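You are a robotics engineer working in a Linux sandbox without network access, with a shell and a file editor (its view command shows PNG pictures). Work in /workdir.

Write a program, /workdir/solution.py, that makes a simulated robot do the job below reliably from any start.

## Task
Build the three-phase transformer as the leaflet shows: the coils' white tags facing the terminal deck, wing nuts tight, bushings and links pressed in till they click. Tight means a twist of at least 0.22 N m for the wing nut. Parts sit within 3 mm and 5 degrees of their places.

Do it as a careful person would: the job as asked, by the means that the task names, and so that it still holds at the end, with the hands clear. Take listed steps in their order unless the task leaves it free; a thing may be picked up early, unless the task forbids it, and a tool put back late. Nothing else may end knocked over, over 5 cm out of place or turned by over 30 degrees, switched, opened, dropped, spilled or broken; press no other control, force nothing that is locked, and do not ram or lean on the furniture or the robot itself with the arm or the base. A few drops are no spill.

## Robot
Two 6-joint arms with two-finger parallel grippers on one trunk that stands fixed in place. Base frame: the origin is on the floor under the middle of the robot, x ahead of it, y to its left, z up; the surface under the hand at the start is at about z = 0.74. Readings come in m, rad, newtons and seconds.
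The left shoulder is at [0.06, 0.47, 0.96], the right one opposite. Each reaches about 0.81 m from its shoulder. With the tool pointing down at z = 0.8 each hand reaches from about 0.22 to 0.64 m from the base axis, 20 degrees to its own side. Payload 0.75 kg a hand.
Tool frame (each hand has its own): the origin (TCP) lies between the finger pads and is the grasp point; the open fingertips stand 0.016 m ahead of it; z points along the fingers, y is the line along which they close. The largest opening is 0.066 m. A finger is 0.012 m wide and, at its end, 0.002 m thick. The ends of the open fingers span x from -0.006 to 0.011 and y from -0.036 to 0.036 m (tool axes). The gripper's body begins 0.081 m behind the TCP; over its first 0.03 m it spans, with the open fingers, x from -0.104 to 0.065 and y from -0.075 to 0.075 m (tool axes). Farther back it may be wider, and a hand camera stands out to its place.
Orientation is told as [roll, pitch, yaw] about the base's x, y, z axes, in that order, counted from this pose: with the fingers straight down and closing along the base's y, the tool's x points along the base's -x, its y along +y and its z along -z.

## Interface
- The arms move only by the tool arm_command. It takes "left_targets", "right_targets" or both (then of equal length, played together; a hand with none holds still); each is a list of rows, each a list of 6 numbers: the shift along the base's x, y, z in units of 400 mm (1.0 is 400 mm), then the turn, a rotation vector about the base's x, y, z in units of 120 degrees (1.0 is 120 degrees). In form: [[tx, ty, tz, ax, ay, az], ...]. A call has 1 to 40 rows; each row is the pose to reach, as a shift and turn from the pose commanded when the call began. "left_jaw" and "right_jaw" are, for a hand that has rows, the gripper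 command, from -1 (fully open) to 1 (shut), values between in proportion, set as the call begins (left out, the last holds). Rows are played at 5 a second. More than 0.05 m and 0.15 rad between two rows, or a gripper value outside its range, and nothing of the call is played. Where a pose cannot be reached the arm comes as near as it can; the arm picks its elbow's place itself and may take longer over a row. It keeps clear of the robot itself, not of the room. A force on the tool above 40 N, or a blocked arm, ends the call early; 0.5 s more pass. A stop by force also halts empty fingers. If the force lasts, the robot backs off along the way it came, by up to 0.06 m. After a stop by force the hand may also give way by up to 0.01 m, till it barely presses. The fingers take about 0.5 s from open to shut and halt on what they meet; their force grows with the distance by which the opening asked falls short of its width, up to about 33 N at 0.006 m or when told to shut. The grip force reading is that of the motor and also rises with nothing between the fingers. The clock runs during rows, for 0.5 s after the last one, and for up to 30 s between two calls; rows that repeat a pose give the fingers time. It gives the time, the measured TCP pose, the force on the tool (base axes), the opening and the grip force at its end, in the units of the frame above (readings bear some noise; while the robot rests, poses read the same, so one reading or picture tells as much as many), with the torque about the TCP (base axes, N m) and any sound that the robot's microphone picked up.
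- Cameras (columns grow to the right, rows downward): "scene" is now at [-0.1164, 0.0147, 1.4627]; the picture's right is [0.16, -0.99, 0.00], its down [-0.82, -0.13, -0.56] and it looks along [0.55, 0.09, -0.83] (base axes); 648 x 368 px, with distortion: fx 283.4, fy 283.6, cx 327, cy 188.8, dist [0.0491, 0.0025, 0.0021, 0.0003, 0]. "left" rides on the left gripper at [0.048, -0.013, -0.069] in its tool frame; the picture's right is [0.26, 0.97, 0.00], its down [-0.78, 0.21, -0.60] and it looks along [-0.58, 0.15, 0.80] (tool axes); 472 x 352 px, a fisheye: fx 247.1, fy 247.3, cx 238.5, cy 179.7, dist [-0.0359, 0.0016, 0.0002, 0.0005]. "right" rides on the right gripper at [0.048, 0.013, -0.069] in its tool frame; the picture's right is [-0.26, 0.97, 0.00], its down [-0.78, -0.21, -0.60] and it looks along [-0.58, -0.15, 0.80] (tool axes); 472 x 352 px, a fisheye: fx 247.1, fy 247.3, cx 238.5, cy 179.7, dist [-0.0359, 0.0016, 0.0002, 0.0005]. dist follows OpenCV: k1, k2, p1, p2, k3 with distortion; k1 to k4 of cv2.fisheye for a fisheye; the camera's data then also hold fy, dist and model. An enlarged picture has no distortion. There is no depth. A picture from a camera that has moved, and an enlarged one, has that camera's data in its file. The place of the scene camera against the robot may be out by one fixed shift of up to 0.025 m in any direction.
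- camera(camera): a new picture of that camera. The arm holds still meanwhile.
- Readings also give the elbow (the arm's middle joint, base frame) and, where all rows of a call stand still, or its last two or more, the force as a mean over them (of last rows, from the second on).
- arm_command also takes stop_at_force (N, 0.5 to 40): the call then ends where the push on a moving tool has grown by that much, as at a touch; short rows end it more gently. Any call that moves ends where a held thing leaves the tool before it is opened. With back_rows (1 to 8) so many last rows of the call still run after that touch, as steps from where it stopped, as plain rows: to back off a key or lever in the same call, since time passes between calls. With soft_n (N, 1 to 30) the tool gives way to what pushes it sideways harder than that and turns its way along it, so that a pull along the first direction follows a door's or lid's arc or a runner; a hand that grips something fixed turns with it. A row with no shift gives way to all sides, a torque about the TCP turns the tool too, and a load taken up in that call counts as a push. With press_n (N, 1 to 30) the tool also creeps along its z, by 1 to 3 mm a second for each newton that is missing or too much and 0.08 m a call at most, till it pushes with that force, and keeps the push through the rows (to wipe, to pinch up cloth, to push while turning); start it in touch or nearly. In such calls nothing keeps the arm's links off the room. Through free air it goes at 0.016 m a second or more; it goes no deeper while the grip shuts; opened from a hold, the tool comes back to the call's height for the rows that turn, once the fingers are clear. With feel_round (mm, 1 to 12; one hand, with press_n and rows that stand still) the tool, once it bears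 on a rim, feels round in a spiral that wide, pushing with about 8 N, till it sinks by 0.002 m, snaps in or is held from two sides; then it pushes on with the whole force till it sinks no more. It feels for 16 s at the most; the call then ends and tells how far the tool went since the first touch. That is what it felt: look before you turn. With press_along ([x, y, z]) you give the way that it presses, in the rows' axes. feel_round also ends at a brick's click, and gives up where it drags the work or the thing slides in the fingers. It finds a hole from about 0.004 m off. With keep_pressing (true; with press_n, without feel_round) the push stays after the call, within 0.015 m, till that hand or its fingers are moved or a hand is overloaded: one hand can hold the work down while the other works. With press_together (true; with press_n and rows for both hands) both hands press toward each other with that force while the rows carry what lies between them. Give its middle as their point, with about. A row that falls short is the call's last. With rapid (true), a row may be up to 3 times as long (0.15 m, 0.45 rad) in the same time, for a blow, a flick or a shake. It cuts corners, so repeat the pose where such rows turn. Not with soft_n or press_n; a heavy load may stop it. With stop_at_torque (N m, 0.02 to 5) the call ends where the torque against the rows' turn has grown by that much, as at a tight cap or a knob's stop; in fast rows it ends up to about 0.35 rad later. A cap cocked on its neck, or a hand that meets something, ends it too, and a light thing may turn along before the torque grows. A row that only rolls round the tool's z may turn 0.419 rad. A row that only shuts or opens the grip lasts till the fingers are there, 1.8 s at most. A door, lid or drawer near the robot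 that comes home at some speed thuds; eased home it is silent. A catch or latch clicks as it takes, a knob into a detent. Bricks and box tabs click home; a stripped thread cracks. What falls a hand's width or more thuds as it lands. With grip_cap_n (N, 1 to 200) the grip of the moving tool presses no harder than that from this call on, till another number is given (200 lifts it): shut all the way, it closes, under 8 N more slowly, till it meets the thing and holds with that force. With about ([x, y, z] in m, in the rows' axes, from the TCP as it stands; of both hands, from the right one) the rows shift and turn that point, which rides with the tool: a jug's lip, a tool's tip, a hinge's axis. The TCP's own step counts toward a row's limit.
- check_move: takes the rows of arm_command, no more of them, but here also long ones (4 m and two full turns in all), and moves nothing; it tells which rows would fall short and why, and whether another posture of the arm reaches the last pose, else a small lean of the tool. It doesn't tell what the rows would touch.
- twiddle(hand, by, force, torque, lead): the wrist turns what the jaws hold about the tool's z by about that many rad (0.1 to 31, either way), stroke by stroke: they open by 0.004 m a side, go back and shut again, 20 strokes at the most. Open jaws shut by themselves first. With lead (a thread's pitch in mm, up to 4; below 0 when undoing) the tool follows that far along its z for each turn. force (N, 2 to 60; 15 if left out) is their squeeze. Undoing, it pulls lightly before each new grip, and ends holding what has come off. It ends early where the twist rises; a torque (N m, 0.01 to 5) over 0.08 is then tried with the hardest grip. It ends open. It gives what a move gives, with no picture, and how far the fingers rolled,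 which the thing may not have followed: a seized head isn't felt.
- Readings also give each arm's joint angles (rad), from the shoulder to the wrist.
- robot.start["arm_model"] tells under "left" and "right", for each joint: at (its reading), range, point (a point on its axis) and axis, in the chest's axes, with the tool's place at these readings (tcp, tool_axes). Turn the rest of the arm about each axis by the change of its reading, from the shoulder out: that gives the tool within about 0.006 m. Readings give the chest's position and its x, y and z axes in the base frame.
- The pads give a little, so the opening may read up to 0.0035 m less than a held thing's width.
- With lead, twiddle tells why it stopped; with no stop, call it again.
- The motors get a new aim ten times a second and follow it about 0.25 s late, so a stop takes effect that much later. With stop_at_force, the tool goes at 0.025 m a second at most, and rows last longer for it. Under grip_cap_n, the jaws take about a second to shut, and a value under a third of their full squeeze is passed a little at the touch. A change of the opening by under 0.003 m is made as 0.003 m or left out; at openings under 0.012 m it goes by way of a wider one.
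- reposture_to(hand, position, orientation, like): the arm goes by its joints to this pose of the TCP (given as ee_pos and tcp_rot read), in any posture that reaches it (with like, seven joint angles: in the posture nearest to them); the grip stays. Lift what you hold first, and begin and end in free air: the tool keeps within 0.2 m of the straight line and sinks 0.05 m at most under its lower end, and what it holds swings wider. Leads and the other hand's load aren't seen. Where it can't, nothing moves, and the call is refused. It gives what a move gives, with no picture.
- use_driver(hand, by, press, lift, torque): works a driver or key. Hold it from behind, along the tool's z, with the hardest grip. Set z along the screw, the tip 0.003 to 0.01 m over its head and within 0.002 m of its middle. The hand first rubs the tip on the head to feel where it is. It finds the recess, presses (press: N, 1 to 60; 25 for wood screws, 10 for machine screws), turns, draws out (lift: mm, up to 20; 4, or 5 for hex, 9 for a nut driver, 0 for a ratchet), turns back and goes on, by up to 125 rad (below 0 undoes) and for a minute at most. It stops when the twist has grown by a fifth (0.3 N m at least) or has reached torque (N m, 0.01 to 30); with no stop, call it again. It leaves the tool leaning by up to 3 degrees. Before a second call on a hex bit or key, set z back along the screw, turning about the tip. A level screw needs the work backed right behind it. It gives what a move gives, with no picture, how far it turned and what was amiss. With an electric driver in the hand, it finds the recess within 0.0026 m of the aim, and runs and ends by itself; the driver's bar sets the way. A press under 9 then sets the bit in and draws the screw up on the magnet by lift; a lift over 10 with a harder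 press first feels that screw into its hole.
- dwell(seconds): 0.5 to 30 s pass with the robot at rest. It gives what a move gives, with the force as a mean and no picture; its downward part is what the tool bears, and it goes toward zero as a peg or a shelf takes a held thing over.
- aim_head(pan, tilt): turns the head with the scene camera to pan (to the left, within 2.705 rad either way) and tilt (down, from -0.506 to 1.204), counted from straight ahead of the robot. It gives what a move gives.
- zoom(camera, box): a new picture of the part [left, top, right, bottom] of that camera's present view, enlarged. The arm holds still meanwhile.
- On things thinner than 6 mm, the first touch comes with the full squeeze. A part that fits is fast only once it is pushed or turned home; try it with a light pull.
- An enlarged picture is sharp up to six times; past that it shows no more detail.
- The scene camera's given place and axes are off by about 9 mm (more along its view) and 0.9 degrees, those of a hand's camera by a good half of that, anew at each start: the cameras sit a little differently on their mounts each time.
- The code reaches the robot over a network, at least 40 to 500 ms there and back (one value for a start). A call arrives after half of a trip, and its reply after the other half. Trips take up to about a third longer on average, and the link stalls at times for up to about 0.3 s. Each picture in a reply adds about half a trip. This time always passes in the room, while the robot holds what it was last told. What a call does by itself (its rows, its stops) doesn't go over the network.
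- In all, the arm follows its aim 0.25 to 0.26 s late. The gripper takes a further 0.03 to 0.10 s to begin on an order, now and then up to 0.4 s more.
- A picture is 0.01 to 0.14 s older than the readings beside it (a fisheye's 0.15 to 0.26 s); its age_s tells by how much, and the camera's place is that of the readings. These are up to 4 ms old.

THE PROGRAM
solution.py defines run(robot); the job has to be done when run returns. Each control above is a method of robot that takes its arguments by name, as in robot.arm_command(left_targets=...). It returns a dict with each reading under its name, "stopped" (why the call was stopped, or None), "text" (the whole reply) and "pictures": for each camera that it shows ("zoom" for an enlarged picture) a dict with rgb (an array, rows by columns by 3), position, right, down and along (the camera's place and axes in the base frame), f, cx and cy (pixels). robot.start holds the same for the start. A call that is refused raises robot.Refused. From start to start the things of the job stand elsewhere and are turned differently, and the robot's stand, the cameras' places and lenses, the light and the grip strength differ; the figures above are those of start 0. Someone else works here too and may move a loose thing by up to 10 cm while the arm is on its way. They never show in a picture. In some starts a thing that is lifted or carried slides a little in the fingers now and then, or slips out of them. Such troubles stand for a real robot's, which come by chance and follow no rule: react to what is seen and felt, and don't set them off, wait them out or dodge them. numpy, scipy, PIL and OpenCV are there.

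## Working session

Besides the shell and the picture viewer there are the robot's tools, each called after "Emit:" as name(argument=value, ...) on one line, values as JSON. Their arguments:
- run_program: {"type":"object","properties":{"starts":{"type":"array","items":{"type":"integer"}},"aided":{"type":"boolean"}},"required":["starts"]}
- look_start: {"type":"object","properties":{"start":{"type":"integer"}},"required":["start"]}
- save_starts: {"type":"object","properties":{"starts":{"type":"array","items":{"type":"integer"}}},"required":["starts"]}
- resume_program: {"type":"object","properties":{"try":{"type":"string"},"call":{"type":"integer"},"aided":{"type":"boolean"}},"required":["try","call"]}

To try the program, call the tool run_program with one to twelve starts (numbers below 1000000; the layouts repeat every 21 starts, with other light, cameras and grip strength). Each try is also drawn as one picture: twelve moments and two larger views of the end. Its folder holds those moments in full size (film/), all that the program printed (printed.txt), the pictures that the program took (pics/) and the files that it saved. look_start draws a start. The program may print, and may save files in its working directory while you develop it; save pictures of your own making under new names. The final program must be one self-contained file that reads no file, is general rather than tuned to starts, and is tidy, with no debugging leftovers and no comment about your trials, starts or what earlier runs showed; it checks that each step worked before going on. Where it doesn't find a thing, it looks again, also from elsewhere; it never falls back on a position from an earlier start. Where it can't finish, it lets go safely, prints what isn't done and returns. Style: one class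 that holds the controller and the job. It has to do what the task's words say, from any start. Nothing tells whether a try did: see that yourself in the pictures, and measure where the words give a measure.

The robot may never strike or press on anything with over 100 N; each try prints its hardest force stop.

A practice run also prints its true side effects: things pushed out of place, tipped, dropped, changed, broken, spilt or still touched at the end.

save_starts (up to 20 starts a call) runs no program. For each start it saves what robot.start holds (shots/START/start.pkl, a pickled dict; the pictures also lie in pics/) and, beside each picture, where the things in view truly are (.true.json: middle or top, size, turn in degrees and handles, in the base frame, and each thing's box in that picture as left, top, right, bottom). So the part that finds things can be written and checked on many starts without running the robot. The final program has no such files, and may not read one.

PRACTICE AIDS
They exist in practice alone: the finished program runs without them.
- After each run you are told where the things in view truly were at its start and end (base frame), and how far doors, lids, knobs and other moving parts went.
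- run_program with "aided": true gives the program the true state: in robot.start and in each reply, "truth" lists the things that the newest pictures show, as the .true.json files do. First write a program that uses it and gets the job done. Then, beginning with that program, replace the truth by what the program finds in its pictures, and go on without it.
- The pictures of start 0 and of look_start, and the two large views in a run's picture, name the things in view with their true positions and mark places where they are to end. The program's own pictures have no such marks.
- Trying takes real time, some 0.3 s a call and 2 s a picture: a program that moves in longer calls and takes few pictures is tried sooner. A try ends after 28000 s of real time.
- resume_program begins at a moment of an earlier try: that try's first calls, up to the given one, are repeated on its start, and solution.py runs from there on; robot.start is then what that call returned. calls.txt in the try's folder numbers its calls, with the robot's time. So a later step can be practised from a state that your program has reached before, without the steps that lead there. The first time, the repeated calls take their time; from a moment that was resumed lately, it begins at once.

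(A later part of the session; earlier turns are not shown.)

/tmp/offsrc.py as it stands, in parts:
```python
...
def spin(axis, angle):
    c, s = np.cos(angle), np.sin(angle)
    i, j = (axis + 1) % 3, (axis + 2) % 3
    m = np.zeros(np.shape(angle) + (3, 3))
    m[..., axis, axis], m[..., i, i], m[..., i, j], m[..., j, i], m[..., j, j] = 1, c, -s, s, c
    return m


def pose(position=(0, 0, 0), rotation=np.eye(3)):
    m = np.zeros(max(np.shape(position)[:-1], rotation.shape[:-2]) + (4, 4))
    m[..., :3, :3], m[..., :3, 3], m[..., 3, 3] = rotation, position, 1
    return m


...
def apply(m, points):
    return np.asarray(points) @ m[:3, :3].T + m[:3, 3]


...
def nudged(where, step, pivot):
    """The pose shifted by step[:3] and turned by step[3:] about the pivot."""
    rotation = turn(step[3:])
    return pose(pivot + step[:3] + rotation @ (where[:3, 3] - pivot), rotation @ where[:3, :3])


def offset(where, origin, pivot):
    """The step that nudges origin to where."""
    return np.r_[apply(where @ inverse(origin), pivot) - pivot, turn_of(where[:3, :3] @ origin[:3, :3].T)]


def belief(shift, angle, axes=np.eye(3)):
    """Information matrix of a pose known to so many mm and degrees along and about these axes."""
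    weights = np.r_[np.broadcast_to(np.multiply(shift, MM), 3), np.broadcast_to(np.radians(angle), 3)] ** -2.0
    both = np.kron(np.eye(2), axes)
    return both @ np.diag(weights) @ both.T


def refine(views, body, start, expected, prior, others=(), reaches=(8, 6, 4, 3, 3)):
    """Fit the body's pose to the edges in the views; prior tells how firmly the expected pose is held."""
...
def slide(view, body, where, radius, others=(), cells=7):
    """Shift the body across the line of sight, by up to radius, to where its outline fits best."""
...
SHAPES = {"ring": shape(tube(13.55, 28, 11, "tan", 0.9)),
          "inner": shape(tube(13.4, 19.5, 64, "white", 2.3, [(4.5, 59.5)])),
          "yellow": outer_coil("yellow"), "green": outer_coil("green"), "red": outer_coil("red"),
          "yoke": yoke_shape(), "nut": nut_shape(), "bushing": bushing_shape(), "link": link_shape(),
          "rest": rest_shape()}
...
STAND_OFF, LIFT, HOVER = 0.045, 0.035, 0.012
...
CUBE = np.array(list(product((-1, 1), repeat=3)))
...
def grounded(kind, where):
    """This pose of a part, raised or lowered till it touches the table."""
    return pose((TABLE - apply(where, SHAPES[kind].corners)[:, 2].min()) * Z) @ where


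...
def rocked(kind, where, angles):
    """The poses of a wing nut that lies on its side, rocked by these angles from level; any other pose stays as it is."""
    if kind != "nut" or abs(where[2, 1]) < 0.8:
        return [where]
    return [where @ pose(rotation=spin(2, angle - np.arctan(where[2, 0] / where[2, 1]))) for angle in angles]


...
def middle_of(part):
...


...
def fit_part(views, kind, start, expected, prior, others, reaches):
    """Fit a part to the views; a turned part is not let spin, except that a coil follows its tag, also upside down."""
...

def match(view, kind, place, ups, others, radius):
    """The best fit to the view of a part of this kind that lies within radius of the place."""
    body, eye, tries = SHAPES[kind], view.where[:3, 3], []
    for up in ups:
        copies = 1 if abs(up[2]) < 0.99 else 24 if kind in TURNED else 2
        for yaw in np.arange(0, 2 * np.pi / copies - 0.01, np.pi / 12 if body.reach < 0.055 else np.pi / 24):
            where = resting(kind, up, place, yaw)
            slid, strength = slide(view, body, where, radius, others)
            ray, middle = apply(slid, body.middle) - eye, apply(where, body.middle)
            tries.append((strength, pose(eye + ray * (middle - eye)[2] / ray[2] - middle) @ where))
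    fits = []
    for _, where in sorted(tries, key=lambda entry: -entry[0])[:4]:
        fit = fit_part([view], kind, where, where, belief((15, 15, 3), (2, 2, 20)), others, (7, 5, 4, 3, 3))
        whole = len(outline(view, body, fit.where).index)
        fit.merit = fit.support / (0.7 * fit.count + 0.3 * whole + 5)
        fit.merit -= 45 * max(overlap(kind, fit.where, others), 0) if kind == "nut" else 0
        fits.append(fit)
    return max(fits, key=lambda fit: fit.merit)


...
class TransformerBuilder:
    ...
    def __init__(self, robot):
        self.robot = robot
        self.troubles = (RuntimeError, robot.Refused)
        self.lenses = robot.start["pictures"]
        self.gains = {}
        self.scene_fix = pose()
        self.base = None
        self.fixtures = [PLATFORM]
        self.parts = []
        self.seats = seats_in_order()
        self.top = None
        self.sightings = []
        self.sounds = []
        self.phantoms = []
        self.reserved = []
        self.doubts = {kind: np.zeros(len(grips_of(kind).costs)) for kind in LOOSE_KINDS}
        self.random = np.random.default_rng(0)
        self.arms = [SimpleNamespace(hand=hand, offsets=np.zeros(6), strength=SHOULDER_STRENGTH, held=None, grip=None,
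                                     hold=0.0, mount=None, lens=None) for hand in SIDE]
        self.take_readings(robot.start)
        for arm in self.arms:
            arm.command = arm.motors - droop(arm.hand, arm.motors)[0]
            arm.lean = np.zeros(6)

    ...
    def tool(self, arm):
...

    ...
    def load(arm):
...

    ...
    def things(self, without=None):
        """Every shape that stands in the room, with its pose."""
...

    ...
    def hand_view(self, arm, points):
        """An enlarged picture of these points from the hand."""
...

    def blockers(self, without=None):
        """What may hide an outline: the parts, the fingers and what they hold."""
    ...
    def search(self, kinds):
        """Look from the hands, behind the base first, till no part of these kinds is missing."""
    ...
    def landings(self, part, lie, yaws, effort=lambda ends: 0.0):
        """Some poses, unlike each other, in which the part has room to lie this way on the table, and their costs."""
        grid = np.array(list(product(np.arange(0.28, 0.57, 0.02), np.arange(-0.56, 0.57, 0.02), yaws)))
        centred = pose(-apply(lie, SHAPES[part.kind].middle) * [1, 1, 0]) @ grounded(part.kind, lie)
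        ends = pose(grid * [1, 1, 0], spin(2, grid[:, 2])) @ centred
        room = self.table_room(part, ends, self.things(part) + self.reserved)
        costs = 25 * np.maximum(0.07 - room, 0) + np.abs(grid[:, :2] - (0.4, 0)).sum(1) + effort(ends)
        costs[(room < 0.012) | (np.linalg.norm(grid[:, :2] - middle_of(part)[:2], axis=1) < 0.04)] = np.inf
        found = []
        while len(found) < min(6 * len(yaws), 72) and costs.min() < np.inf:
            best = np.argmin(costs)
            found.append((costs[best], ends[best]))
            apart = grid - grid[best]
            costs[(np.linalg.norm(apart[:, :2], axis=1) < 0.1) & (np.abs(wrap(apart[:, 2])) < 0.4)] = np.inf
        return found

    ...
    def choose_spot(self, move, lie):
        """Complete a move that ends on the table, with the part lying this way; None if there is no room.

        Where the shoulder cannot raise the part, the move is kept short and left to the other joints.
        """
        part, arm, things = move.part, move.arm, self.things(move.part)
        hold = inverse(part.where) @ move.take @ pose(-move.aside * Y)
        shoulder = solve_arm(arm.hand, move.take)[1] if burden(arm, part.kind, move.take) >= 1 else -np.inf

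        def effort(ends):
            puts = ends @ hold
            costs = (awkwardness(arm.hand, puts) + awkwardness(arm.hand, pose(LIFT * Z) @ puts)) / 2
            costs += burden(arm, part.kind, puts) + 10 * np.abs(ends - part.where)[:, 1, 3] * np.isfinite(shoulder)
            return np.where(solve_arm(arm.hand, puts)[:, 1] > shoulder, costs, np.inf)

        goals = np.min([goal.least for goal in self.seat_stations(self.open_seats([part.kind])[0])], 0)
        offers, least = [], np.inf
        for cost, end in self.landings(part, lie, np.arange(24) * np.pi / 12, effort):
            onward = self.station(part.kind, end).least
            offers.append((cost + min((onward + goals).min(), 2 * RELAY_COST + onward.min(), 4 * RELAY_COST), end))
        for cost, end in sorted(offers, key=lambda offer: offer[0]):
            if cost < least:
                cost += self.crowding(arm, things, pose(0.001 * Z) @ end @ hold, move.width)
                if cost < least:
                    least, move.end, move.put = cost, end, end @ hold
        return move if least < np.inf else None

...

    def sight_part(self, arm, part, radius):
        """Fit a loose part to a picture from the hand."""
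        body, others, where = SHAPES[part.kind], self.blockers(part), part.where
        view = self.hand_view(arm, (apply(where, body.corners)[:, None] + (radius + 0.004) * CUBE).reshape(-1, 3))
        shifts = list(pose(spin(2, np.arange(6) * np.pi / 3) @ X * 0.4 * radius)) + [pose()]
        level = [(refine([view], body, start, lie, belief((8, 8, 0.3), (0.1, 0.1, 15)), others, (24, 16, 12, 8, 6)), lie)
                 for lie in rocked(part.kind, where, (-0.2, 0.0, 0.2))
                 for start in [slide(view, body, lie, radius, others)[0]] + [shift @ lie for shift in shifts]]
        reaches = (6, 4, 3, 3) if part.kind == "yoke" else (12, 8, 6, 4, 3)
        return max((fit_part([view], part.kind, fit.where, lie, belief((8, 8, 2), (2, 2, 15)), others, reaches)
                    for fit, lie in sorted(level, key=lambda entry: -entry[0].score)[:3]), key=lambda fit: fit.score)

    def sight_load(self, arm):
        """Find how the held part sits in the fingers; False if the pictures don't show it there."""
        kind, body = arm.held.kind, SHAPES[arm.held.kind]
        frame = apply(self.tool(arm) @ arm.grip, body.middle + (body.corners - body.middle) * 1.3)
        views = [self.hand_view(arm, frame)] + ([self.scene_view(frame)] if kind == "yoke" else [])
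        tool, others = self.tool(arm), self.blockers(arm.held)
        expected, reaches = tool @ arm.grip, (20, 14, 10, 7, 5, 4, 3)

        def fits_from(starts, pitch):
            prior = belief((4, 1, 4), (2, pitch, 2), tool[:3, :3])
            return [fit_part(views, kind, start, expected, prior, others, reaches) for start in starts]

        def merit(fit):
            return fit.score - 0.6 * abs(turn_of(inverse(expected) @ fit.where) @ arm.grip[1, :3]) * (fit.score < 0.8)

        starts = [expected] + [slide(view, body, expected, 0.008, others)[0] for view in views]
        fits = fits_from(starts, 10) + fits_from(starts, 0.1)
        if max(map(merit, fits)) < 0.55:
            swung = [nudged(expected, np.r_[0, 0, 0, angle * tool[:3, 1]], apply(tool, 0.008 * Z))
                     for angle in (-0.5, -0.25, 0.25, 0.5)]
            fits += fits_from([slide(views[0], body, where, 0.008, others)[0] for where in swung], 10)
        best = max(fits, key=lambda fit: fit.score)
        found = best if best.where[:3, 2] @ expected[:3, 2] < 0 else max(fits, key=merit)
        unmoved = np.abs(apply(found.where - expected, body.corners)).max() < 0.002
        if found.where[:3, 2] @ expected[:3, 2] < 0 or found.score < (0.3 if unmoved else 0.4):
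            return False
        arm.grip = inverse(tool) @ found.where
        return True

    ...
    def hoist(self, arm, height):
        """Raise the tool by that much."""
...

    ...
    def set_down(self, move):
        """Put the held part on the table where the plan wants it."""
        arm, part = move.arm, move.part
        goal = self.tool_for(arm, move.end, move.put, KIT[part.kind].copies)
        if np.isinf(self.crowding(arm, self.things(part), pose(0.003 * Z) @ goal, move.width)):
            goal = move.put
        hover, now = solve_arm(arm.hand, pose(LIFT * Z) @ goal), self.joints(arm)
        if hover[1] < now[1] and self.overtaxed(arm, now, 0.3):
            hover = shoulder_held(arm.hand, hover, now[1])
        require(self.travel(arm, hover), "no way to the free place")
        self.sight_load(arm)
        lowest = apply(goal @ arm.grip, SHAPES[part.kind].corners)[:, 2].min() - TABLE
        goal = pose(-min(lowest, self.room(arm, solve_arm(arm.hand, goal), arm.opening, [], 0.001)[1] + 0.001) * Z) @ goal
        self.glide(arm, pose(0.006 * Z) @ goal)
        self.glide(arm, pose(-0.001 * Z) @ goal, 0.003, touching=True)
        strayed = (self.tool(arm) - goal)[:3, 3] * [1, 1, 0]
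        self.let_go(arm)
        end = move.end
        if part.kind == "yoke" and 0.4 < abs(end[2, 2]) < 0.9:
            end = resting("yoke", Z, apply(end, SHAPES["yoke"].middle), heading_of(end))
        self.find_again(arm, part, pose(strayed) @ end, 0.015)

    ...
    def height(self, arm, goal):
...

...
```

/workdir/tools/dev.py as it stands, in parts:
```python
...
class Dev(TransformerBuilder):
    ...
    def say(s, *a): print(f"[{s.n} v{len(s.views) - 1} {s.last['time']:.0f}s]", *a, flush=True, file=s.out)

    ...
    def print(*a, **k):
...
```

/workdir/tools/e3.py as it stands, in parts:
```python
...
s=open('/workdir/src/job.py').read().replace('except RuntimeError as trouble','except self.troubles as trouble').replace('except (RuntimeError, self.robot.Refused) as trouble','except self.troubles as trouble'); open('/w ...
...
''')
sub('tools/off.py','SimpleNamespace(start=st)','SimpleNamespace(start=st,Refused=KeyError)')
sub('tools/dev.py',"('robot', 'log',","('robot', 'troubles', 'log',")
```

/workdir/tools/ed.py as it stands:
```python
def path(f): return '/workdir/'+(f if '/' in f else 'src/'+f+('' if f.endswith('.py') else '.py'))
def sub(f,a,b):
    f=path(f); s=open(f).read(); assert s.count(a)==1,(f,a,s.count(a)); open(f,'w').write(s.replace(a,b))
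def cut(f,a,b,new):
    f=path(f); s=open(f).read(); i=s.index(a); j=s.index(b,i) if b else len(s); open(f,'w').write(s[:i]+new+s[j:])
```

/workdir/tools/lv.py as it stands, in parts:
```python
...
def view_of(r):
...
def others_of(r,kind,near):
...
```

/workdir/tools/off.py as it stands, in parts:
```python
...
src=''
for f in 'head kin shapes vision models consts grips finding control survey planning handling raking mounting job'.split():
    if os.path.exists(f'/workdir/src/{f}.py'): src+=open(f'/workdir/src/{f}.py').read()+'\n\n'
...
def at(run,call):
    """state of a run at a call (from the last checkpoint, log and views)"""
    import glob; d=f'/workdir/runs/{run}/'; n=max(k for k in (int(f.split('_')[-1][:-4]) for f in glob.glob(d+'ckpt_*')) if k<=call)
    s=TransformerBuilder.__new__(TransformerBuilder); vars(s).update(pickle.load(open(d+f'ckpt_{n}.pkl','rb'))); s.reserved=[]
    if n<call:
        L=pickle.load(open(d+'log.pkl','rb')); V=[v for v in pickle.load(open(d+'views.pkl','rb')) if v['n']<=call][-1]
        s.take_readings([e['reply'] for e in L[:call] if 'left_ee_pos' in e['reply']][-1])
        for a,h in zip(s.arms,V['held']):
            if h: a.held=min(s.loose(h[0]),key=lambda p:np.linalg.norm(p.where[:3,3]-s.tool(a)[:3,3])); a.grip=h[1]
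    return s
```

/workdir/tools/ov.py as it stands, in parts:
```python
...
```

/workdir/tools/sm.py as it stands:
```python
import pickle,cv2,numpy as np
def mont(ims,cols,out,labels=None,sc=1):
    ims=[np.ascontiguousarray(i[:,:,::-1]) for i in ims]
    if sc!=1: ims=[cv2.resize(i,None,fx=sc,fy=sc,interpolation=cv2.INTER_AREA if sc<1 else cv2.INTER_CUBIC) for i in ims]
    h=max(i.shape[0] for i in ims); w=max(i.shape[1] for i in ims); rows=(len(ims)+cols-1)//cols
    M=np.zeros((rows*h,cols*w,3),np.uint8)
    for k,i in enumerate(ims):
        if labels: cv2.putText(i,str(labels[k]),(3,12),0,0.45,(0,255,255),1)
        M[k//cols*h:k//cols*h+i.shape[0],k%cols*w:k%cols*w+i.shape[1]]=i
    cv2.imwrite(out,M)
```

```bash
cd /workdir/tools && python ov.py 038_start95 157,159,170,181,216,217 3 0.7 2>&1 | tail -3; sed -n 266,312p ../runs/038_start95/say.txt | grep -v glide | cut -c1-150
```

```text
[394 v152 950s] MOVE ring left relay 5.3 [541. 216. 746.] h-91t46 h-90t45 [ 320. -180.  740.] w56 a0 M9.2/12.2
[397 v153 957s]    part ring 0.95/89 [-3.6 -0.3 -2.9] [ 0.4 -0.8  0. ]
[399 v154 959s]    part ring 0.92/83 [-0.1  0.1  0.2] [ 0. -0.  0.]
[401 v154 962s]      shut w 54.4 g 33.3 T [ 0.04 -0.02  0.02]
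[403 v155 964s]    load True 0.86 4 [ 0.9 -0.  -0.7] [ 0.1 -0.  -0.1]
[405 v156 972s]    load True 0.84 4 [-0.  0.  0.] [ 0.   0.  -0.1]
[410 v157 978s]    part ring 0.27/81 [ 1.7 -4.2  3. ] [-1.8 -0.4 -0. ]
[410 v157 978s] TROUBLE look round ring
[411 v158 978s] MOVE ring right seat d0 L0 2.7 [ 336. -357.  746.] h-75t45 h76t45 [573. -40. 774.] w56 a0 M6.2/12.2
[415 v159 994s]    part ring 0.02/87 [-5.  -0.3  0.1] [-0.   0.1  0. ]
[415 v159 994s] TROUBLE look round ring
[416 v160 994s] TROUBLE ring: the part is not where it was thought to be
[420 v161 1002s] INSPECT ring False 0.11 [0. 0. 0.] [0. 0. 0.] []
[428 v169 1002s] SURVEY missing []
[428 v169 1002s] MOVE ring right seat d0 L0 2.7 [ 329. -186.  746.] h165t54 h76t55 [573. -40. 774.] w56 a0 M8.5/12.2
[431 v170 1013s]    part ring 0.14/79 [ 0.5 -4.4 -0.5] [-0.3  0.2 -0. ]
[431 v170 1013s] TROUBLE look round ring
[432 v171 1013s] TROUBLE ring: the part is not where it was thought to be
[436 v172 1024s] INSPECT ring False 0.11 [0. 0. 0.] [0. 0. 0.] []
[444 v180 1024s] SURVEY missing []
[444 v180 1024s] MOVE ring right seat d0 L0 2.7 [ 329. -186.  746.] h-179t34 h76t35 [573. -40. 774.] w56 a0 M8.2/12.2
[447 v181 1034s]    part ring 0.15/93 [-4.  -2.   0.3] [-0.3  0.1 -0. ]
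[447 v181 1034s] TROUBLE look round ring
[448 v182 1034s] TROUBLE ring: the part is not where it was thought to be
[452 v183 1045s] INSPECT ring False 0.11 [0. 0. 0.] [0. 0. 0.] []
[460 v191 1045s] SURVEY missing ['ring']
[493 v201 1142s] SEARCH 10 missing ['ring']
[502 v209 1145s] SURVEY missing ['ring']
[522 v215 1207s] SEARCH 6 missing []
[522 v215 1207s] MOVE ring right seat d15 L0 3.4 [ 324. -170.  746.] h-135t35F h61t35F [573. -40. 789.] w56 a0 M8.9/12.2
[525 v216 1212s]    part ring 0.45/111 [  0.  -13.4   6.4] [-3.6  1.  -0. ]
[525 v216 1212s] MOVE ring right seat d0 L0 2.7 [ 324. -183.  752.] h123t42F h76t45F [573. -40. 774.] w56 a0 M7.0/12.2
[528 v217 1219s]    part ring 0.29/105 [1.8 0.  1.6] [-1.  0.  0.]
[528 v217 1219s] TROUBLE look round ring
[529 v218 1219s] TROUBLE ring: the part is not where it was thought to be
[533 v219 1228s] INSPECT ring False 0.12 [0. 0. 0.] [0. 0. 0.] []
[541 v227 1228s] SURVEY missing ['ring']
```

View /workdir/v/t0.png

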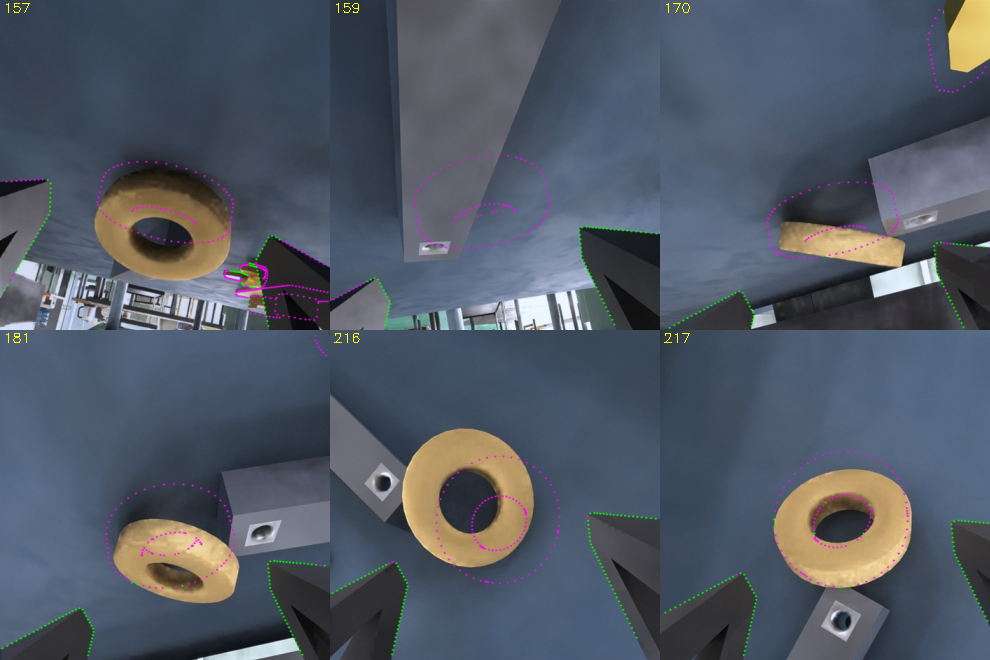

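```bash
cd /workdir/tools && cat > e_.py <<'E'
from ed import *
cut('handling','    def sight_part(','    def sight_load(','''    def sight_part(self, arm, part, radius):
        """Fit a loose part to a picture from the hand."""
        frame = apply(part.where, SHAPES[part.kind].corners)[:, None] + (radius + 0.004) * CUBE
        return refit(self.hand_view(arm, frame.reshape(-1, 3)), part, radius, self.blockers(part))

''')
sub('finding','''def match(view,''','''def refit(view, part, radius, others):
    """Fit a known part to a close view: about as it was thought to lie, or else leaning on something."""
    kind, body, sides = part.kind, SHAPES[part.kind], spin(2, np.arange(6) * np.pi / 3) @ X
    shifts = list(pose(0.4 * radius * sides)) + [pose()]
    level = [(refine([view], body, start, lie, belief((8, 8, 0.3), (0.1, 0.1, 15)), others, (24, 16, 12, 8, 6)), lie)
             for lie in rocked(kind, part.where, (-0.2, 0.0, 0.2))
             for start in [slide(view, body, lie, radius, others)[0]] + [shift @ lie for shift in shifts]]
    reaches = (6, 4, 3, 3) if kind == "yoke" else (12, 8, 6, 4, 3)
    found = max((fit_part([view], kind, fit.where, lie, belief((8, 8, 2), (2, 2, 15)), others, reaches)
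                 for fit, lie in sorted(level, key=lambda entry: -entry[0].score)[:3]), key=lambda fit: fit.score)
    if found.score > 0.55 or part.perch:
        return found
    leans = [grounded(kind, nudged(part.where, np.r_[0, 0, 0, 0.4 * side], middle_of(part))) for side in sides]
    starts = [slide(view, body, lie, 0.02, others)[0] for lie in leans]
    fits = [fit_part([view], kind, start, start, belief(10, 15), others, (24, 20, 16, 12, 8, 6, 4, 3)) for start in starts]
    return max([found] + [fit for fit in fits if fit.score > max(found.score + 0.25, 0.6) and fit.support > 35
                          and abs((fit.where - grounded(kind, fit.where))[2, 3]) < 0.006], key=lambda fit: fit.score)


def match(view,''')
sub('handling','''        strayed = (self.tool(arm) - goal)[:3, 3] * [1, 1, 0]
''','''        if self.height(arm, goal) > 0.009:
            self.shunned.append((SHAPES[part.kind], pose((0.02, 0, 0)) @ move.end))
            self.hoist(arm, LIFT)
            raise RuntimeError("something lies where the part was to be put down")
        strayed = (self.tool(arm) - goal)[:3, 3] * [1, 1, 0]
''')
sub('handling','pose((0.02, 0, 0)) @ move.end','move.end')
sub('planning','self.things(part) + self.reserved)','self.things(part) + self.reserved + self.shunned)')
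sub('control','''        self.reserved = []
''','''        self.reserved = []
        self.shunned = []
''')
sub('tools/off.py','s.reserved=[]','s.reserved=[]; s.shunned=[]')
E
python e_.py && cat > s17.py <<'E'
from lv import *
# replay sight_part on logged hand views whose level score was low
import re
n=0
for d in sorted(glob.glob('/workdir/runs/'+sys.argv[1]+'/say.txt')):
    V=None
    for l in open(d):
        m=re.search(r' v(\d+) .*part (\w+) (0\.\d+)/(\d+)',l)
        if not m or float(m.group(3))>0.55: continue
        V=V or pickle.load(open(d[:-7]+'views.pkl','rb')); r=V[int(m.group(1))]; kind=m.group(2)
        if not r['fits']: continue
        me,oth=others_of(r,kind,r['fits'][6][1] if len(r['fits'])>6 else r['fits'][0][1])
        if me is None: continue
        part=SimpleNamespace(kind=kind,where=me['where'],perch=None); t=time.time(); f=refit(view_of(r),part,0.015,oth); n+=1
        e=offset(f.where,part.where,middle_of(part))
        if np.linalg.norm(e[3:5])>0.15: print(d.split('/')[-2],m.group(1),kind,m.group(3),'->',round(f.score,2),round(f.support),(middle_of(f)*1000).round(),np.degrees(e[3:]).round(),round(time.time()-t,1),flush=True)
print(n,'views')
E
timeout 560 python s17.py '03[268]_start*' 2>&1 | cut -c1-160 | tail -40
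```

```text
032_start11 66 green 0.09 -> 0.09 14 [588. 414. 768.] [180.  -3.   1.] 1.1
032_start13 31 bushing 0.34 -> 0.72 126 [ 354. -230.  755.] [  9. -22. -27.] 0.8
036_start32 76 nut 0.00 -> 0.99 9 [619.  74. 748.] [-10.  -6.  -0.] 0.4
036_start36 88 nut 0.48 -> 0.6 60 [ 626. -181.  747.] [-8. -7. -6.] 0.6
036_start39 262 nut 0.27 -> 0.27 15 [ 445. -396.  748.] [ 7. -9. -1.] 0.8
036_start39 272 nut 0.30 -> 0.31 13 [ 454. -395.  747.] [ 7. -9.  4.] 0.8
036_start40 234 nut 0.46 -> 0.77 85 [358. 121. 747.] [-10.  -6.   0.] 0.6
036_start40 290 nut 0.51 -> 0.54 8 [ 455. -420.  748.] [ 0. 11. -1.] 0.5
036_start40 291 nut 0.36 -> 0.36 14 [ 456. -421.  748.] [ -4. -11. -35.] 0.7
036_start40 316 nut 0.23 -> 0.23 17 [ 443. -423.  748.] [  9.   8. -13.] 0.9
038_start95 129 nut 0.43 -> 0.32 27 [617. 130. 745.] [ 7. 11.  1.] 0.9
038_start95 157 ring 0.27 -> 0.97 89 [ 322. -183.  756.] [-24.  -4.   1.] 0.5
038_start95 170 ring 0.14 -> 0.98 79 [ 325. -186.  755.] [-24.  -2.   4.] 0.5
038_start95 181 ring 0.15 -> 0.97 78 [ 324. -186.  755.] [-24.  -4.  -4.] 0.5
038_start95 216 ring 0.45 -> 0.96 99 [ 324. -183.  754.] [-24.  -5.  -4.] 0.5
038_start95 217 ring 0.29 -> 0.98 88 [ 326. -185.  754.] [-21.  -5.   1.] 0.5
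038_start95 428 green 0.05 -> 0.05 12 [365. -23. 769.] [-156.  -90.    0.] 1.1
85 views
```

```bash
cd /workdir/tools && python ov.py 032_start13 29,30,31,32 4 0.55 2>&1 | tail -3; grep -n " v2[6-9] \| v3[0-4] " ../runs/032_start13/say.txt | grep -v glide | cut -c1-150; sed -n 2,230p ../runs/038_start95/say.txt | grep -v "^.*glide" | cut -c1-130 | sed -n '8,110p'
```

```text
2:[62 v26 149s] SEARCH 1 missing []
3:[62 v26 149s] MOVE bushing right rough 1.9 [628. -75. 753.] h59t33 h119t33 [ 356. -261.  753.] w28 a0 M10.8/12.2
4:[65 v27 184s]    part bushing 0.61/209 [ 0.4 -2.6 -0.6] [ 0.  -0.  -0.2]
6:[67 v28 187s]    part bushing 0.59/158 [-0.1 -0.1  0.5] [-0.3  0.1  0.2]
8:[69 v28 190s]      shut w 22.0 g 32.7 T [ 0.06 -0.08 -0.05]
10:[71 v29 192s]    load False 0.24 8 [-0.  0.  0.] [0. 0. 0.]
11:[73 v30 197s]    load False 0.18 8 [-0.  0.  0.] [0. 0. 0.]
15:[78 v31 205s]    part bushing 0.34/190 [14.   1.3  1.8] [  0.1   0.1 -27.6]
16:[78 v31 205s] TROUBLE look round bushing
17:[79 v32 205s] MOVE red right slide hook 6.0 [642.  -5. 768.] h60t45 [  -0. -100.    0.] w32 gain 0.10
18:[82 v33 241s]    part red 0.80/214 [-2.8 -0.5 -1.5] [-0.8 -0.2 -0.8]
20:[84 v34 243s]    part red 0.75/203 [-0.4  0.2 -0.1] [-0.2  0.1  0.8]
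23:[88 v34 249s]        push 0.0 [-2.1 -6.8 -0.7] [-1. -3.  4.] F [ 9.  6. -3.] w 32.1
24:[92 v34 254s]        push 0.0 [ -3.4 -39.    3.2] [  5. -14.  11.] F [ 5.  4. -1.] w 32.1
25:[96 v34 259s]        push 0.0 [ -1.  -79.4   3.5] [  7. -10.   1.] F [ 5.  3. -1.] w 32.3
26:[100 v34 264s]        push 0.0 [  -2.7 -102.7   -3.5] [ 3.  1. -6.] F [ 6.  2. -3.] w 31.9
[72 v29 165s]    robot: arm_command ['stopped in row 1 (right hand): the force on the tool passed its limit at 40 N (the readings 
[74 v30 167s]    part bushing 0.64/252 [-4.  -0.8  0.8] [-1.4  0.   0.5]
[79 v31 185s]    part bushing 0.55/141 [-3.5  0.7  0.7] [0.2 0.  0.5]
[81 v32 187s]    part bushing 0.56/132 [-0.6  1.6  0.5] [ 1.4  0.  -0.4]
[83 v32 190s]      shut w 23.0 g 32.3 T [ 0.03 -0.01 -0.03]
[85 v33 192s]    load True 0.61 4 [ 1.  -1.2 -0.6] [ 1.9 -0.   1.3]
[88 v35 201s]    load True 0.7 4 [-0.  -0.   0.1] [0. 0. 0.]
[88 v35 201s]   RAKE nut 4.7 [619.  49. 748.] h-55t39F h-114t32F [ -1. 120.   0.]
[89 v35 219s]        rake [62. 13. 40.] err [-0.8  0.1 -1. ] [ 8. -4. -6.] F [-5.  2.  1.] w 23.0
[90 v35 221s]        rake [62. 13. 26.] err [-0.6 -2.1  7.4] [-7. -4. -4.] F [-3.  3. 10.] w 23.0
[91 v35 222s]        rake [61. 10. 64.] err [ -0.8   3.7 -10.4] [10.  9. 12.] F [ 1. -2. -4.] w 23.0
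[92 v35 224s]        rake [60. 14. 64.] err [0.7 0.1 0.5] [ 0. -1.  2.] F [ 1. -1. -3.] w 23.0
[95 v37 232s]    load True 0.7 4 [ 0.   0.2 -0.1] [-0.4 -0.  -0.3]
[95 v37 232s]   RAKE nut 4.6 [621.  48. 748.] h-55t41F h-109t38F [ -1. 120.   0.]
[96 v37 252s]        rake [64.  7. 46.] err [0.8 0.7 0.2] [ 2.  2. -2.] F [0. 0. 1.] w 23.0
[97 v37 253s]        rake [64.  7. 25.] err [  1.6   6.1 -11.6] [ 2. 11. 10.] F [ 6. -1. -1.] w 23.0
[98 v38 253s]    part nut 0.71/42 [-0.9 -0.9 -1. ] [-0.6 -0.7  1.4]
[99 v38 255s]        rake [63.  6. 25.] err [3.9 7.  3.2] [ 7. -1.  7.] F [ 8. -3. -5.] w 23.0
[102 v40 256s]        rake [63.  6. 25.] err [5.6 4.4 5.4] [-4. -5. 13.] F [-3.  5.  1.] w 23.0
[103 v40 258s]        rake [63.  6. 25.] err [6.  3.2 6.1] [ -5. -14.   5.] F [-4.  6.  1.] w 23.0
[106 v42 259s]        rake [63.  6. 16.] err [ 8.1  2.6 13.5] [-12. -17.  14.] F [2. 2. 3.] w 23.0
[107 v42 260s]        rake [63.  6.  9.] err [4.6 5.5 1.7] [2. 1. 9.] F [-8.  9.  7.] w 23.0
[108 v42 261s]        rake [63.  6.  2.] err [7.5 3.6 8.5] [ -9. -10.   8.] F [-6.  7. 10.] w 23.0
[109 v42 263s]        rake [71. 10. 55.] err [-17.6 -10.6 -13.4] [ 16.  15. -34.] F [ 6. -3. -4.] w 23.0
[110 v42 264s]        rake [53. -1. 55.] err [-1.6  1.2 -2.7] [ 3. 11. -2.] F [ 0. -1. -4.] w 22.7
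[113 v44 272s]    load True 0.7 4 [1.2 0.2 0.9] [-0.6  3.9 -0.2]
[113 v44 272s]   RAKE nut 4.6 [620.  48. 748.] h-64t48F h-105t48F [ -1. 120.   0.]
[114 v44 294s]        rake [ 60. -13.  51.] err [ 2.8 -1.1  6.4] [ 5. -1. -3.] F [-5.  2.  0.] w 22.7
[115 v44 296s]        rake [ 60. -13.  23.] err [ 1.2  4.4 -2. ] [3. 5. 2.] F [10. -4. -4.] w 22.7
[116 v45 296s]    part nut 0.47/9 [-0.9 -0.7  0. ] [-0.  -0.  -0.6]
[117 v45 297s]        rake [ 60. -13.  23.] err [ 2.1  4.3 -1.4] [ 1.  7. 11.] F [ 4. -1. -1.] w 22.7
[118 v45 298s]        rake [ 60. -13.  23.] err [2.5 1.9 0.5] [-1. -4. -1.] F [-7.  6.  2.] w 22.7
[119 v45 299s]        rake [ 60. -13.  23.] err [2.9 2.5 0.3] [1. 2. 7.] F [10. -3. -3.] w 22.7
[120 v45 300s]        rake [ 60. -13.  14.] err [ 4.9  1.4 11.1] [-17.  -7.   9.] F [-1.  3.  9.] w 22.7
[121 v45 301s]        rake [ 60. -13.   7.] err [ 8.8  6.1 12.3] [-10. -16.  14.] F [-4.  5.  6.] w 22.7
[122 v45 302s]        rake [ 60. -13.  -0.] err [10.  10.4 -0.6] [-3.  5. 30.] F [-5.  7.  8.] w 22.7
[123 v45 303s]        rake [ 60. -13.  -0.] err [ 9.2 10.2 -0.2] [-4.  2. 23.] F [17. -4. -2.] w 22.7
[124 v45 304s]        rake [60.  5. -0.] err [ 7.4  9.  -0.8] [ 3. -8. 12.] F [12. -1.  1.] w 22.7
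[125 v45 306s]        rake [60. 23. -0.] err [-3.8 -6.5  1.2] [ -5.  -7. -18.] F [12. -2.  0.] w 22.7
[128 v47 308s]        rake [60. 41. -0.] err [-10.2 -17.2   1.5] [-11.   6. -10.] F [11. -5.  1.] w 22.7
[129 v47 310s]        rake [50. 24. 46.] err [ -9.9  12.8 -40.2] [36. 61.  8.] F [ 16.  -7. -10.] w 22.7
[130 v47 311s]    robot: arm_command ['stopped in row 6 (left hand): the arm was blocked; the commanded pose is now the measured o
[130 v47 311s]        rake [40. 37. 45.] err [ -5.1   7.4 -38.8] [25. 41.  5.] F [ 2. -1. -1.] w 22.7
[131 v47 313s]        rake [35. 44. 44.] err [-1.3  2.3 -8. ] [6. 7. 5.] F [ 0. -0. -4.] w 22.7
[134 v49 322s]    load True 0.61 8 [ 0.1 -0.2  0.3] [-0.1  0.  -0. ]
[134 v49 322s]   RAKE nut 4.1 [620.  70. 748.] h-67t39F h-114t42F [ -1. 108.   0.]
[135 v49 345s]        rake [51. 13. 44.] err [0.9 3.3 0.1] [ 5. 18. -4.] F [ 4. -2.  0.] w 22.7
[136 v49 347s]        rake [51. 13. 23.] err [-1.1 -2.3  3.9] [ 1. -8. -5.] F [ 3. -1.  1.] w 22.7
[137 v50 347s]    part nut 0.68/48 [ 0.3 -3.   0.9] [ -6.2 -10.1   2.2]
[138 v50 348s]        rake [51. 10. 23.] err [-0.3 -0.1  0.1] [ 1.  2. -1.] F [-9.  5.  0.] w 22.7
[139 v50 349s]        rake [51. 10. 13.] err [-0.6  0.5 -1.4] [-1. -1. -4.] F [ 2. -1.  0.] w 22.7
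[140 v50 350s]        rake [51. 10.  6.] err [1.8 0.2 2.5] [-3.  2.  9.] F [-9.  3.  1.] w 22.7
[141 v50 351s]        rake [51. 10.  6.] err [ 0.2  0.5 -0.4] [-1.  1. -1.] F [10. -5. -5.] w 22.7
[142 v50 353s]        rake [51. 28.  6.] err [ 0.6  2.2 -1.3] [ 1.  4. -0.] F [10. -6. -3.] w 22.7
[143 v50 354s]        rake [51. 46.  6.] err [-0.1 -0.6 -0.3] [-0. -1.  1.] F [10. -4. -3.] w 22.7
[146 v52 356s]        rake [51. 64.  6.] err [-0.8  0.4 -0.1] [5. 2. 0.] F [ 8. -4. -2.] w 22.7
[147 v52 357s]        rake [51. 82.  6.] err [0.5 1.3 0.3] [-5. -2.  4.] F [ 8. -5. -3.] w 22.7
[150 v54 359s]        rake [ 51. 100.   6.] err [ 1.5 -1.3  0.7] [-3. -6. -4.] F [ 8. -4. -3.] w 22.7
[151 v54 360s]        rake [ 51. 118.   6.] err [ 1.2 -0.8  1.2] [ 0. -0. -1.] F [ 6. -3. -3.] w 22.7
[154 v56 362s]        rake [ 51. 118.  41.] err [-2.   3.5 -4.7] [11. 10. 10.] F [ 1. -0. -3.] w 22.7
[157 v58 368s]    load True 0.61 8 [ 0.2  0.2 -0.4] [-0.3  0.  -0.2]
[157 v58 368s]   RAKE nut 4.3 [621.  76. 748.] h-70t42F h-114t44F [ -1. 102.   0.]
[158 v58 394s]        rake [49. 17. 46.] err [-0.5 -0.8  0.2] [-1. -7. -2.] F [-1.  0.  1.] w 22.7
[159 v58 395s]        rake [49. 17. 25.] err [-2.7  1.6 -5. ] [ 3. 12. -2.] F [-6.  2.  1.] w 22.7
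[160 v59 395s]    part nut 0.65/53 [-0.1 -0.6 -2.4] [ 3.7 12.3 -1.8]
[161 v59 397s]        rake [49. 17. 25.] err [2.8 0.6 3.9] [-3. -2.  6.] F [-1.  0. -2.] w 22.7
[162 v59 398s]        rake [49. 17. 25.] err [ 0.   1.  -1.2] [-2. -2. -5.] F [ 6. -2. -3.] w 22.7
[163 v59 399s]        rake [49. 17. 25.] err [1.7 1.1 2.8] [ 0. -2.  2.] F [-2. -0. -2.] w 22.7
[164 v59 400s]        rake [49. 17. 16.] err [ 0.1  2.4 -4.9] [4. 1. 5.] F [-3.  1.  0.] w 22.7
[165 v59 401s]        rake [49. 17.  9.] err [1.5 0.2 0.8] [ 1.  0. -5.] F [-3.  1. -0.] w 22.7
[166 v59 402s]        rake [49. 17.  9.] err [ 1.4  2.2 -2.4] [ 2. -0.  8.] F [ 9. -4. -4.] w 22.7
[167 v59 403s]        rake [49. 35.  9.] err [ 1.6 -0.   2.2] [-4.  4.  8.] F [ 9. -4. -4.] w 22.7
[170 v61 405s]        rake [49. 53.  9.] err [-0.8 -0.1 -0.2] [ 2. -5. -5.] F [ 8. -3. -4.] w 22.7
[171 v61 406s]        rake [49. 71.  9.] err [0.4 0.4 0.7] [-1. -0.  3.] F [ 8. -4. -3.] w 22.7
[174 v63 408s]        rake [49. 89.  9.] err [0.7 1.  1.1] [-3.  5.  6.] F [ 6. -3. -3.] w 22.7
[175 v63 410s]        rake [ 49. 107.   9.] err [-0.2  1.9 -1.4] [ 6. -0. -7.] F [ 6. -2. -4.] w 22.7
[178 v65 411s]        rake [ 49. 119.   9.] err [1.5 0.2 1.3] [-1. -6.  1.] F [ 6. -3. -3.] w 22.7
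[179 v65 413s]        rake [ 49. 119.  44.] err [-1.   1.2 -2.4] [2. 7. 8.] F [ 1. -0. -4.] w 22.7
[182 v67 420s]    load True 0.6 8 [-0.  0.  0.] [-0.2  0.  -0.1]
[182 v67 420s]   RAKE nut 6.0 [622.  77. 748.] h-47t35F h-107t23F [-0. 42.  0.]
[183 v67 448s]        rake [51. 21. 39.] err [ 1.  -0.9  2.2] [ 1. -4. -4.] F [-5.  3.  0.] w 22.7
[184 v67 449s]        rake [51. 21. 25.] err [ 0.9  1.3 -3.9] [-4.  3.  6.] F [ 6. -2.  8.] w 22.7
[185 v68 449s]    part nut 0.71/23 [-0.2 -0.6 -0.2] [ -3.2 -10.8   0.1]
[186 v68 451s]        rake [51. 21. 25.] err [-3.3 -0.2  0.9] [ 4. 11. -2.] F [ 1. -0. -2.] w 22.7
[187 v68 452s]        rake [51. 21. 25.] err [ 0.7 -0.1 -1.4] [ 0. -7. -7.] F [ 1. -1.  1.] w 22.7
[188 v68 453s]        rake [51. 21. 25.] err [ 1.6 -0.6  7.4] [-5. -0.  9.] F [ 2. -2. -2.] w 22.7
[189 v68 454s]        rake [51. 21. 16.] err [ 7.9  1.  10. ] [-16. -12.  11.] F [ 8. -4.  3.] w 22.7
[190 v68 455s]        rake [51. 21.  9.] err [ 9.7  0.5 17.2] [-20. -24.  16.] F [-6.  7. 20.] w 22.7
[191 v68 457s]        rake [61. 21. 71.] err [-14.6   2.5 -29.4] [ 27.  34. -17.] F [ 6. -4. -3.] w 22.7
[192 v68 458s]        rake [46. 24. 70.] err [-1.7  1.4 -3.2] [ 8.  5. -4.] F [ 1. -1. -4.] w 22.7
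[195 v70 466s]    load True 0.49 8 [-1.9 -0.  -0.7] [ 0.6 -5.1  0.3]
[195 v70 466s]   RAKE nut 4.3 [622.  77. 748.] h-53t33F h-123t30F [ -1. 102.   0.]
[196 v70 490s]        rake [53. 25. 43.] err [ 2.7  0.8 -0.3] [ 1. -6. -8.] F [-8.  5.  0.] w 22.7
[197 v70 492s]        rake [53. 25. 22.] err [-0.1 -0.2  2.3] [-3.  2.  1.] F [ 0. -1.  1.] w 22.7
[198 v71 492s]    part nut 0.85/24 [-0.2 -1.4 -0.5] [ 3.5 11.4  1.4]
[199 v71 493s]        rake [53. 25. 22.] err [-0.8  0.5 -1.9] [-0.  1. -3.] F [ 2. -0.  0.] w 22.7
[200 v71 494s]        rake [53. 25. 22.] err [-0.3  1.1 -2.1] [4. 5. 1.] F [-10.   7.  -0.] w 22.7
[201 v71 495s]        rake [53. 25. 22.] err [ 0.9 -0.5  2.4] [-8. -4.  8.] F [11. -7. -3.] w 22.7
[202 v71 496s]        rake [53. 25. 13.] err [ 1.8 -2.2 11. ] [ -4.  -9. -10.] F [-18.  12.   8.] w 22.7
[203 v71 497s]        rake [53. 25.  6.] err [ 4.1 -4.3 19.3] [-20. -24.  -9.] F [-12.  11.  24.] w 22.7
[204 v71 499s]        rake [57. 21. 70.] err [ -7.6   8.3 -31.5] [27. 41. 25.] F [ 2. -1. -4.] w 22.7
[205 v71 501s]        rake [50. 29. 70.] err [ 0.1  0.2 -0.7] [ 1.  1. -3.] F [ 1. -1. -4.] w 22.7
[216 v80 520s] SURVEY missing ['nut']
```

View /workdir/v/t0.png

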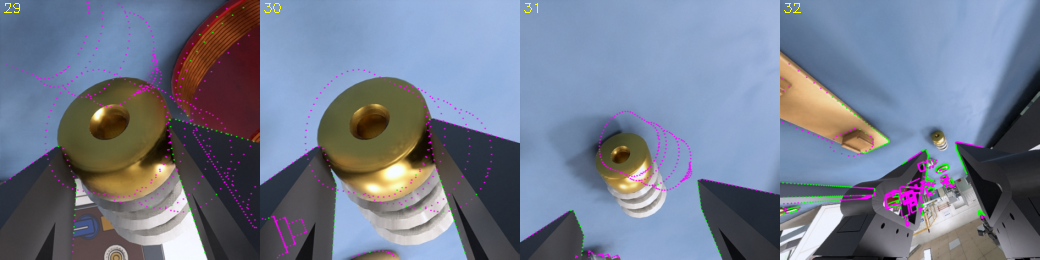

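```bash
cd /workdir/tools && python vw.py 038_start95 50,52,54,56,57,59,61,63 4 0.6 2>&1 | tail -3; grep -n "RAKE_TIP\|RAKE_HOLDS\|GULLET" ../src/grips.py ../src/models.py | cut -c1-220; grep -n '"nut"' ../src/models.py | cut -c1-250; grep -n "def nut_" -A12 ../src/models.py | cut -c1-200
```

```text
../src/grips.py:15:GULLET = np.array(list(product((-0.01, 0.0, 0.01), (-0.008, 0.0, 0.008), np.arange(-0.08, 0.0, 0.008))))
../src/grips.py:16:RAKE_HOLDS, RAKE_TIP = [inverse(tool) for tool, _, _ in RAKE_GRIPS[1:]], 0.053 * Z
111:          "yoke": yoke_shape(), "nut": nut_shape(), "bushing": bushing_shape(), "link": link_shape(),
39:def nut_shape():
40-    boss = [(7.2, 0), (8, 0.8), (8, 11.4), (7.2, 12.2)]
41-    wing = [(5, 1.6), (14, 5), (18, 11), (18, 19), (15, 22), (10, 21), (5, 9.9)]
42-    return shape(lathe([(r, z, "brass") for r, z in [(0, 0)] + boss + [(0, 12.2)]], solids=[(0, boss)], step=1.2),
43-                 *[hull([(s * x, y, z) for x, z in wing for y in (-2, 2)], "brass", step=1.2) for s in (-1, 1)])
44-
45-
46-def bushing_shape():
47-    foot = [(10.7, 0), (11.7, 1), (11.7, 13), (10.7, 14)]
48-    sheds = [[(8, z - 2), (12.8, z - 0.3), (12.8, z + 0.3), (8, z + 3)] for z in (16, 25.7, 35.6)]
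49-    profile = [(r, z, "brass") for r, z in [(0, 0)] + foot[:3]]
50-    profile += [(r, z, "white") for r, z in foot[3:] + sum(sheds, [])[1:] + [(8, 42.8)]]
51-    profile += [(r, z, "brass") for r, z in [(5.9, 42.8), (5.9, 46.9), (2.9, 46.9), (2.9, 53), (0, 53)]]
```

View /workdir/v/t0.png

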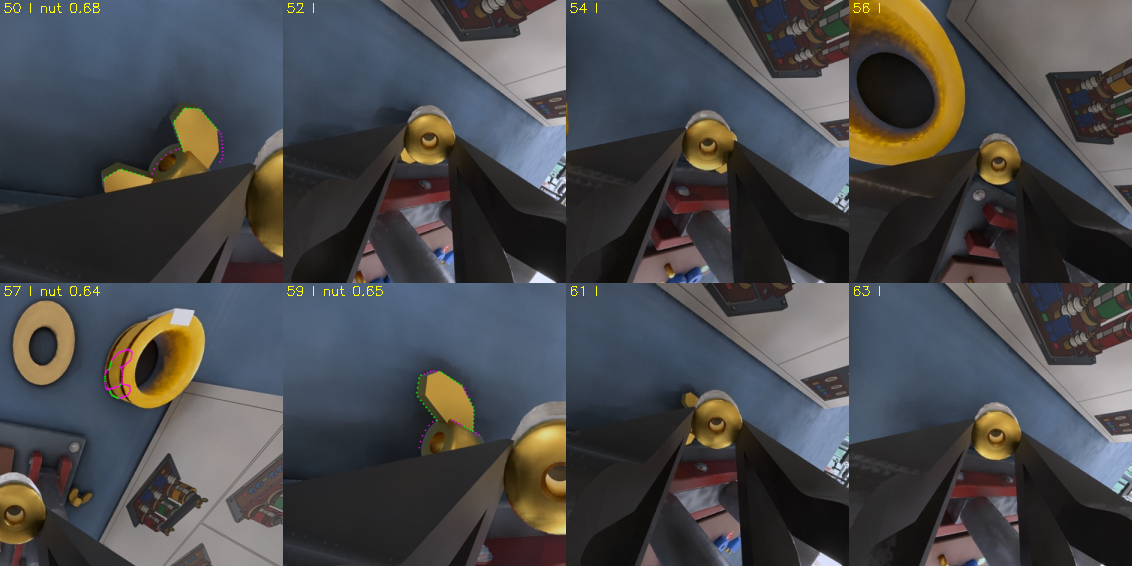

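```bash
cd /workdir && sed -n '120,175p' tools/dev.py | cut -c1-200; cat exp/full.py; cat exp/common.py | head -30; for d in runs/038_start103 runs/038_start60 runs/036_start35 runs/036_start42; do tail -2 $d/say.txt | cut -c1-200; ls $d/pics | wc -l; stat -c '%w %y' $d/say.txt; done; nproc; free -g | head -2
```

```text
        super().survey(); s.say('SURVEY missing', [k for k in KIT if s.missing(k)])

    def search(s, kinds):
        n = len(s.views); super().search(kinds)
        if len(s.views) > n: s.say('SEARCH', len(s.views) - n, 'missing', [k for k in KIT if s.missing(k)])

    def recover(s, place):
        s.tries = getattr(s, 'tries', 0) + 1; super().recover(place)
        if s.tries > 3: raise RuntimeError('dev: enough tries')

    def fill(s, place):
        s.tries = 0
        if place.kind == 'nut' and s.open_seats(['yoke']): return
        try: super().fill(place)
        except RuntimeError as e:
            s.say('GAVE UP', place.kind, e)
            if any(a.held for a in s.arms): raise

    def peek(s, point, r=0.06): return s.scene_view(np.asarray(point) + r * CUBE)

    def keep(s, view, camera):
        s.views.append(dict(n=s.n, camera=camera, rgb=cv2.imencode('.png', (np.clip(view.rgb, 0, 1) * 255).astype(np.uint8))[1], where=view.where, f=view.f, centre=view.centre,
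                            base=s.base, tools=[s.tool(a) for a in s.arms], openings=[a.opening for a in s.arms], held=[(a.held.kind, a.grip) if a.held else None for a in s.arms],
                            parts=[dict(kind=p.kind, where=p.where) for p in s.parts]))
        view.fits = s.views[-1]['fits'] = []
        return view

    def scene_view(s, *a, **k): return s.keep(super().scene_view(*a, **k), 'scene')

    def hand_view(s, arm, *a, **k): return s.keep(super().hand_view(arm, *a, **k), arm.hand)

    def checkpoint(s, label=''):
        state = {k: v for k, v in vars(s).items() if k not in ('robot', 'troubles', 'log', 'views', 'last', 'out', 'n', 'truth')}
        pickle.dump(state, open(f'ckpt_{s.n}.pkl', 'wb')); label and s.say('checkpoint', label)

    def restore(s, path):
        vars(s).update(pickle.load(open('/workdir/runs/' + path, 'rb'))); s.reserved = []; s.t0 = time.time()
        if 'left_ee_pos' in s.robot.start: s.take_readings(s.robot.start)

    def finish(s):
        pickle.dump(s.log, open('log.pkl', 'wb')); pickle.dump(s.views, open('views.pkl', 'wb')); s.say('real', round(time.time() - s.t0))


def run(robot):
    global print
    import builtins
    job = Dev(robot); plain = builtins.print

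    def print(*a, **k):
        if 'file' not in k: job.say('TROUBLE', *a)
        plain(*a, **k)
    try:
        experiment(job)
    except Exception:
        import traceback; job.say('CRASH', traceback.format_exc()[-700:]); raise
    finally:
def experiment(s):
    s.build()
def go_on(s, kinds=KIT):
    for place in s.open_seats(kinds): s.fill(place)
    for arm in s.arms: s.park(arm)


def pick_up(s, cases):
    """cases: (run, call, job); the one whose logged picture at that call matches robot.start is restored and run"""
    pic = s.robot.start['pictures']['zoom']; best = []
    for run, call, job in cases:
        if run.split('_')[1] != os.getcwd().split('_')[1]: continue
        v = [v for v in pickle.load(open(f'/workdir/runs/{run}/views.pkl', 'rb')) if v['n'] == call][0]
        best.append((np.abs(np.array(v['centre']) - (pic['cx'], pic['cy'])).sum(), run, call, job))
    _, run, call, job = min(best, key=lambda b: b[0]); s.restore(f'{run}/ckpt_{call}.pkl'); s.say('RESUMED', run, call); job()
[2164 v570 5220s] TROUBLE The transformer is built.
[2164 v570 5220s] real 6616
1154
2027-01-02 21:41:33.484144814 +0000 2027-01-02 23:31:49.724461111 +0000
[1500 v354 2736s] TROUBLE The transformer is built.
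[1500 v354 2736s] real 3167
722
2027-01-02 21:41:26.400144475 +0000 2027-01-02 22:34:13.704295892 +0000
[1187 v274 2231s] TROUBLE The transformer is built.
[1187 v274 2231s] real 3110
562
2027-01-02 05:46:17.753404762 +0000 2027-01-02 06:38:07.297553418 +0000
[1347 v326 2590s] TROUBLE The transformer is built.
[1347 v326 2590s] real 3370
668
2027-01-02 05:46:24.941405106 +0000 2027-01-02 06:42:35.385566234 +0000
2
               total        used        free      shared  buff/cache   available
Mem:               3           0           2           0           1           3
```

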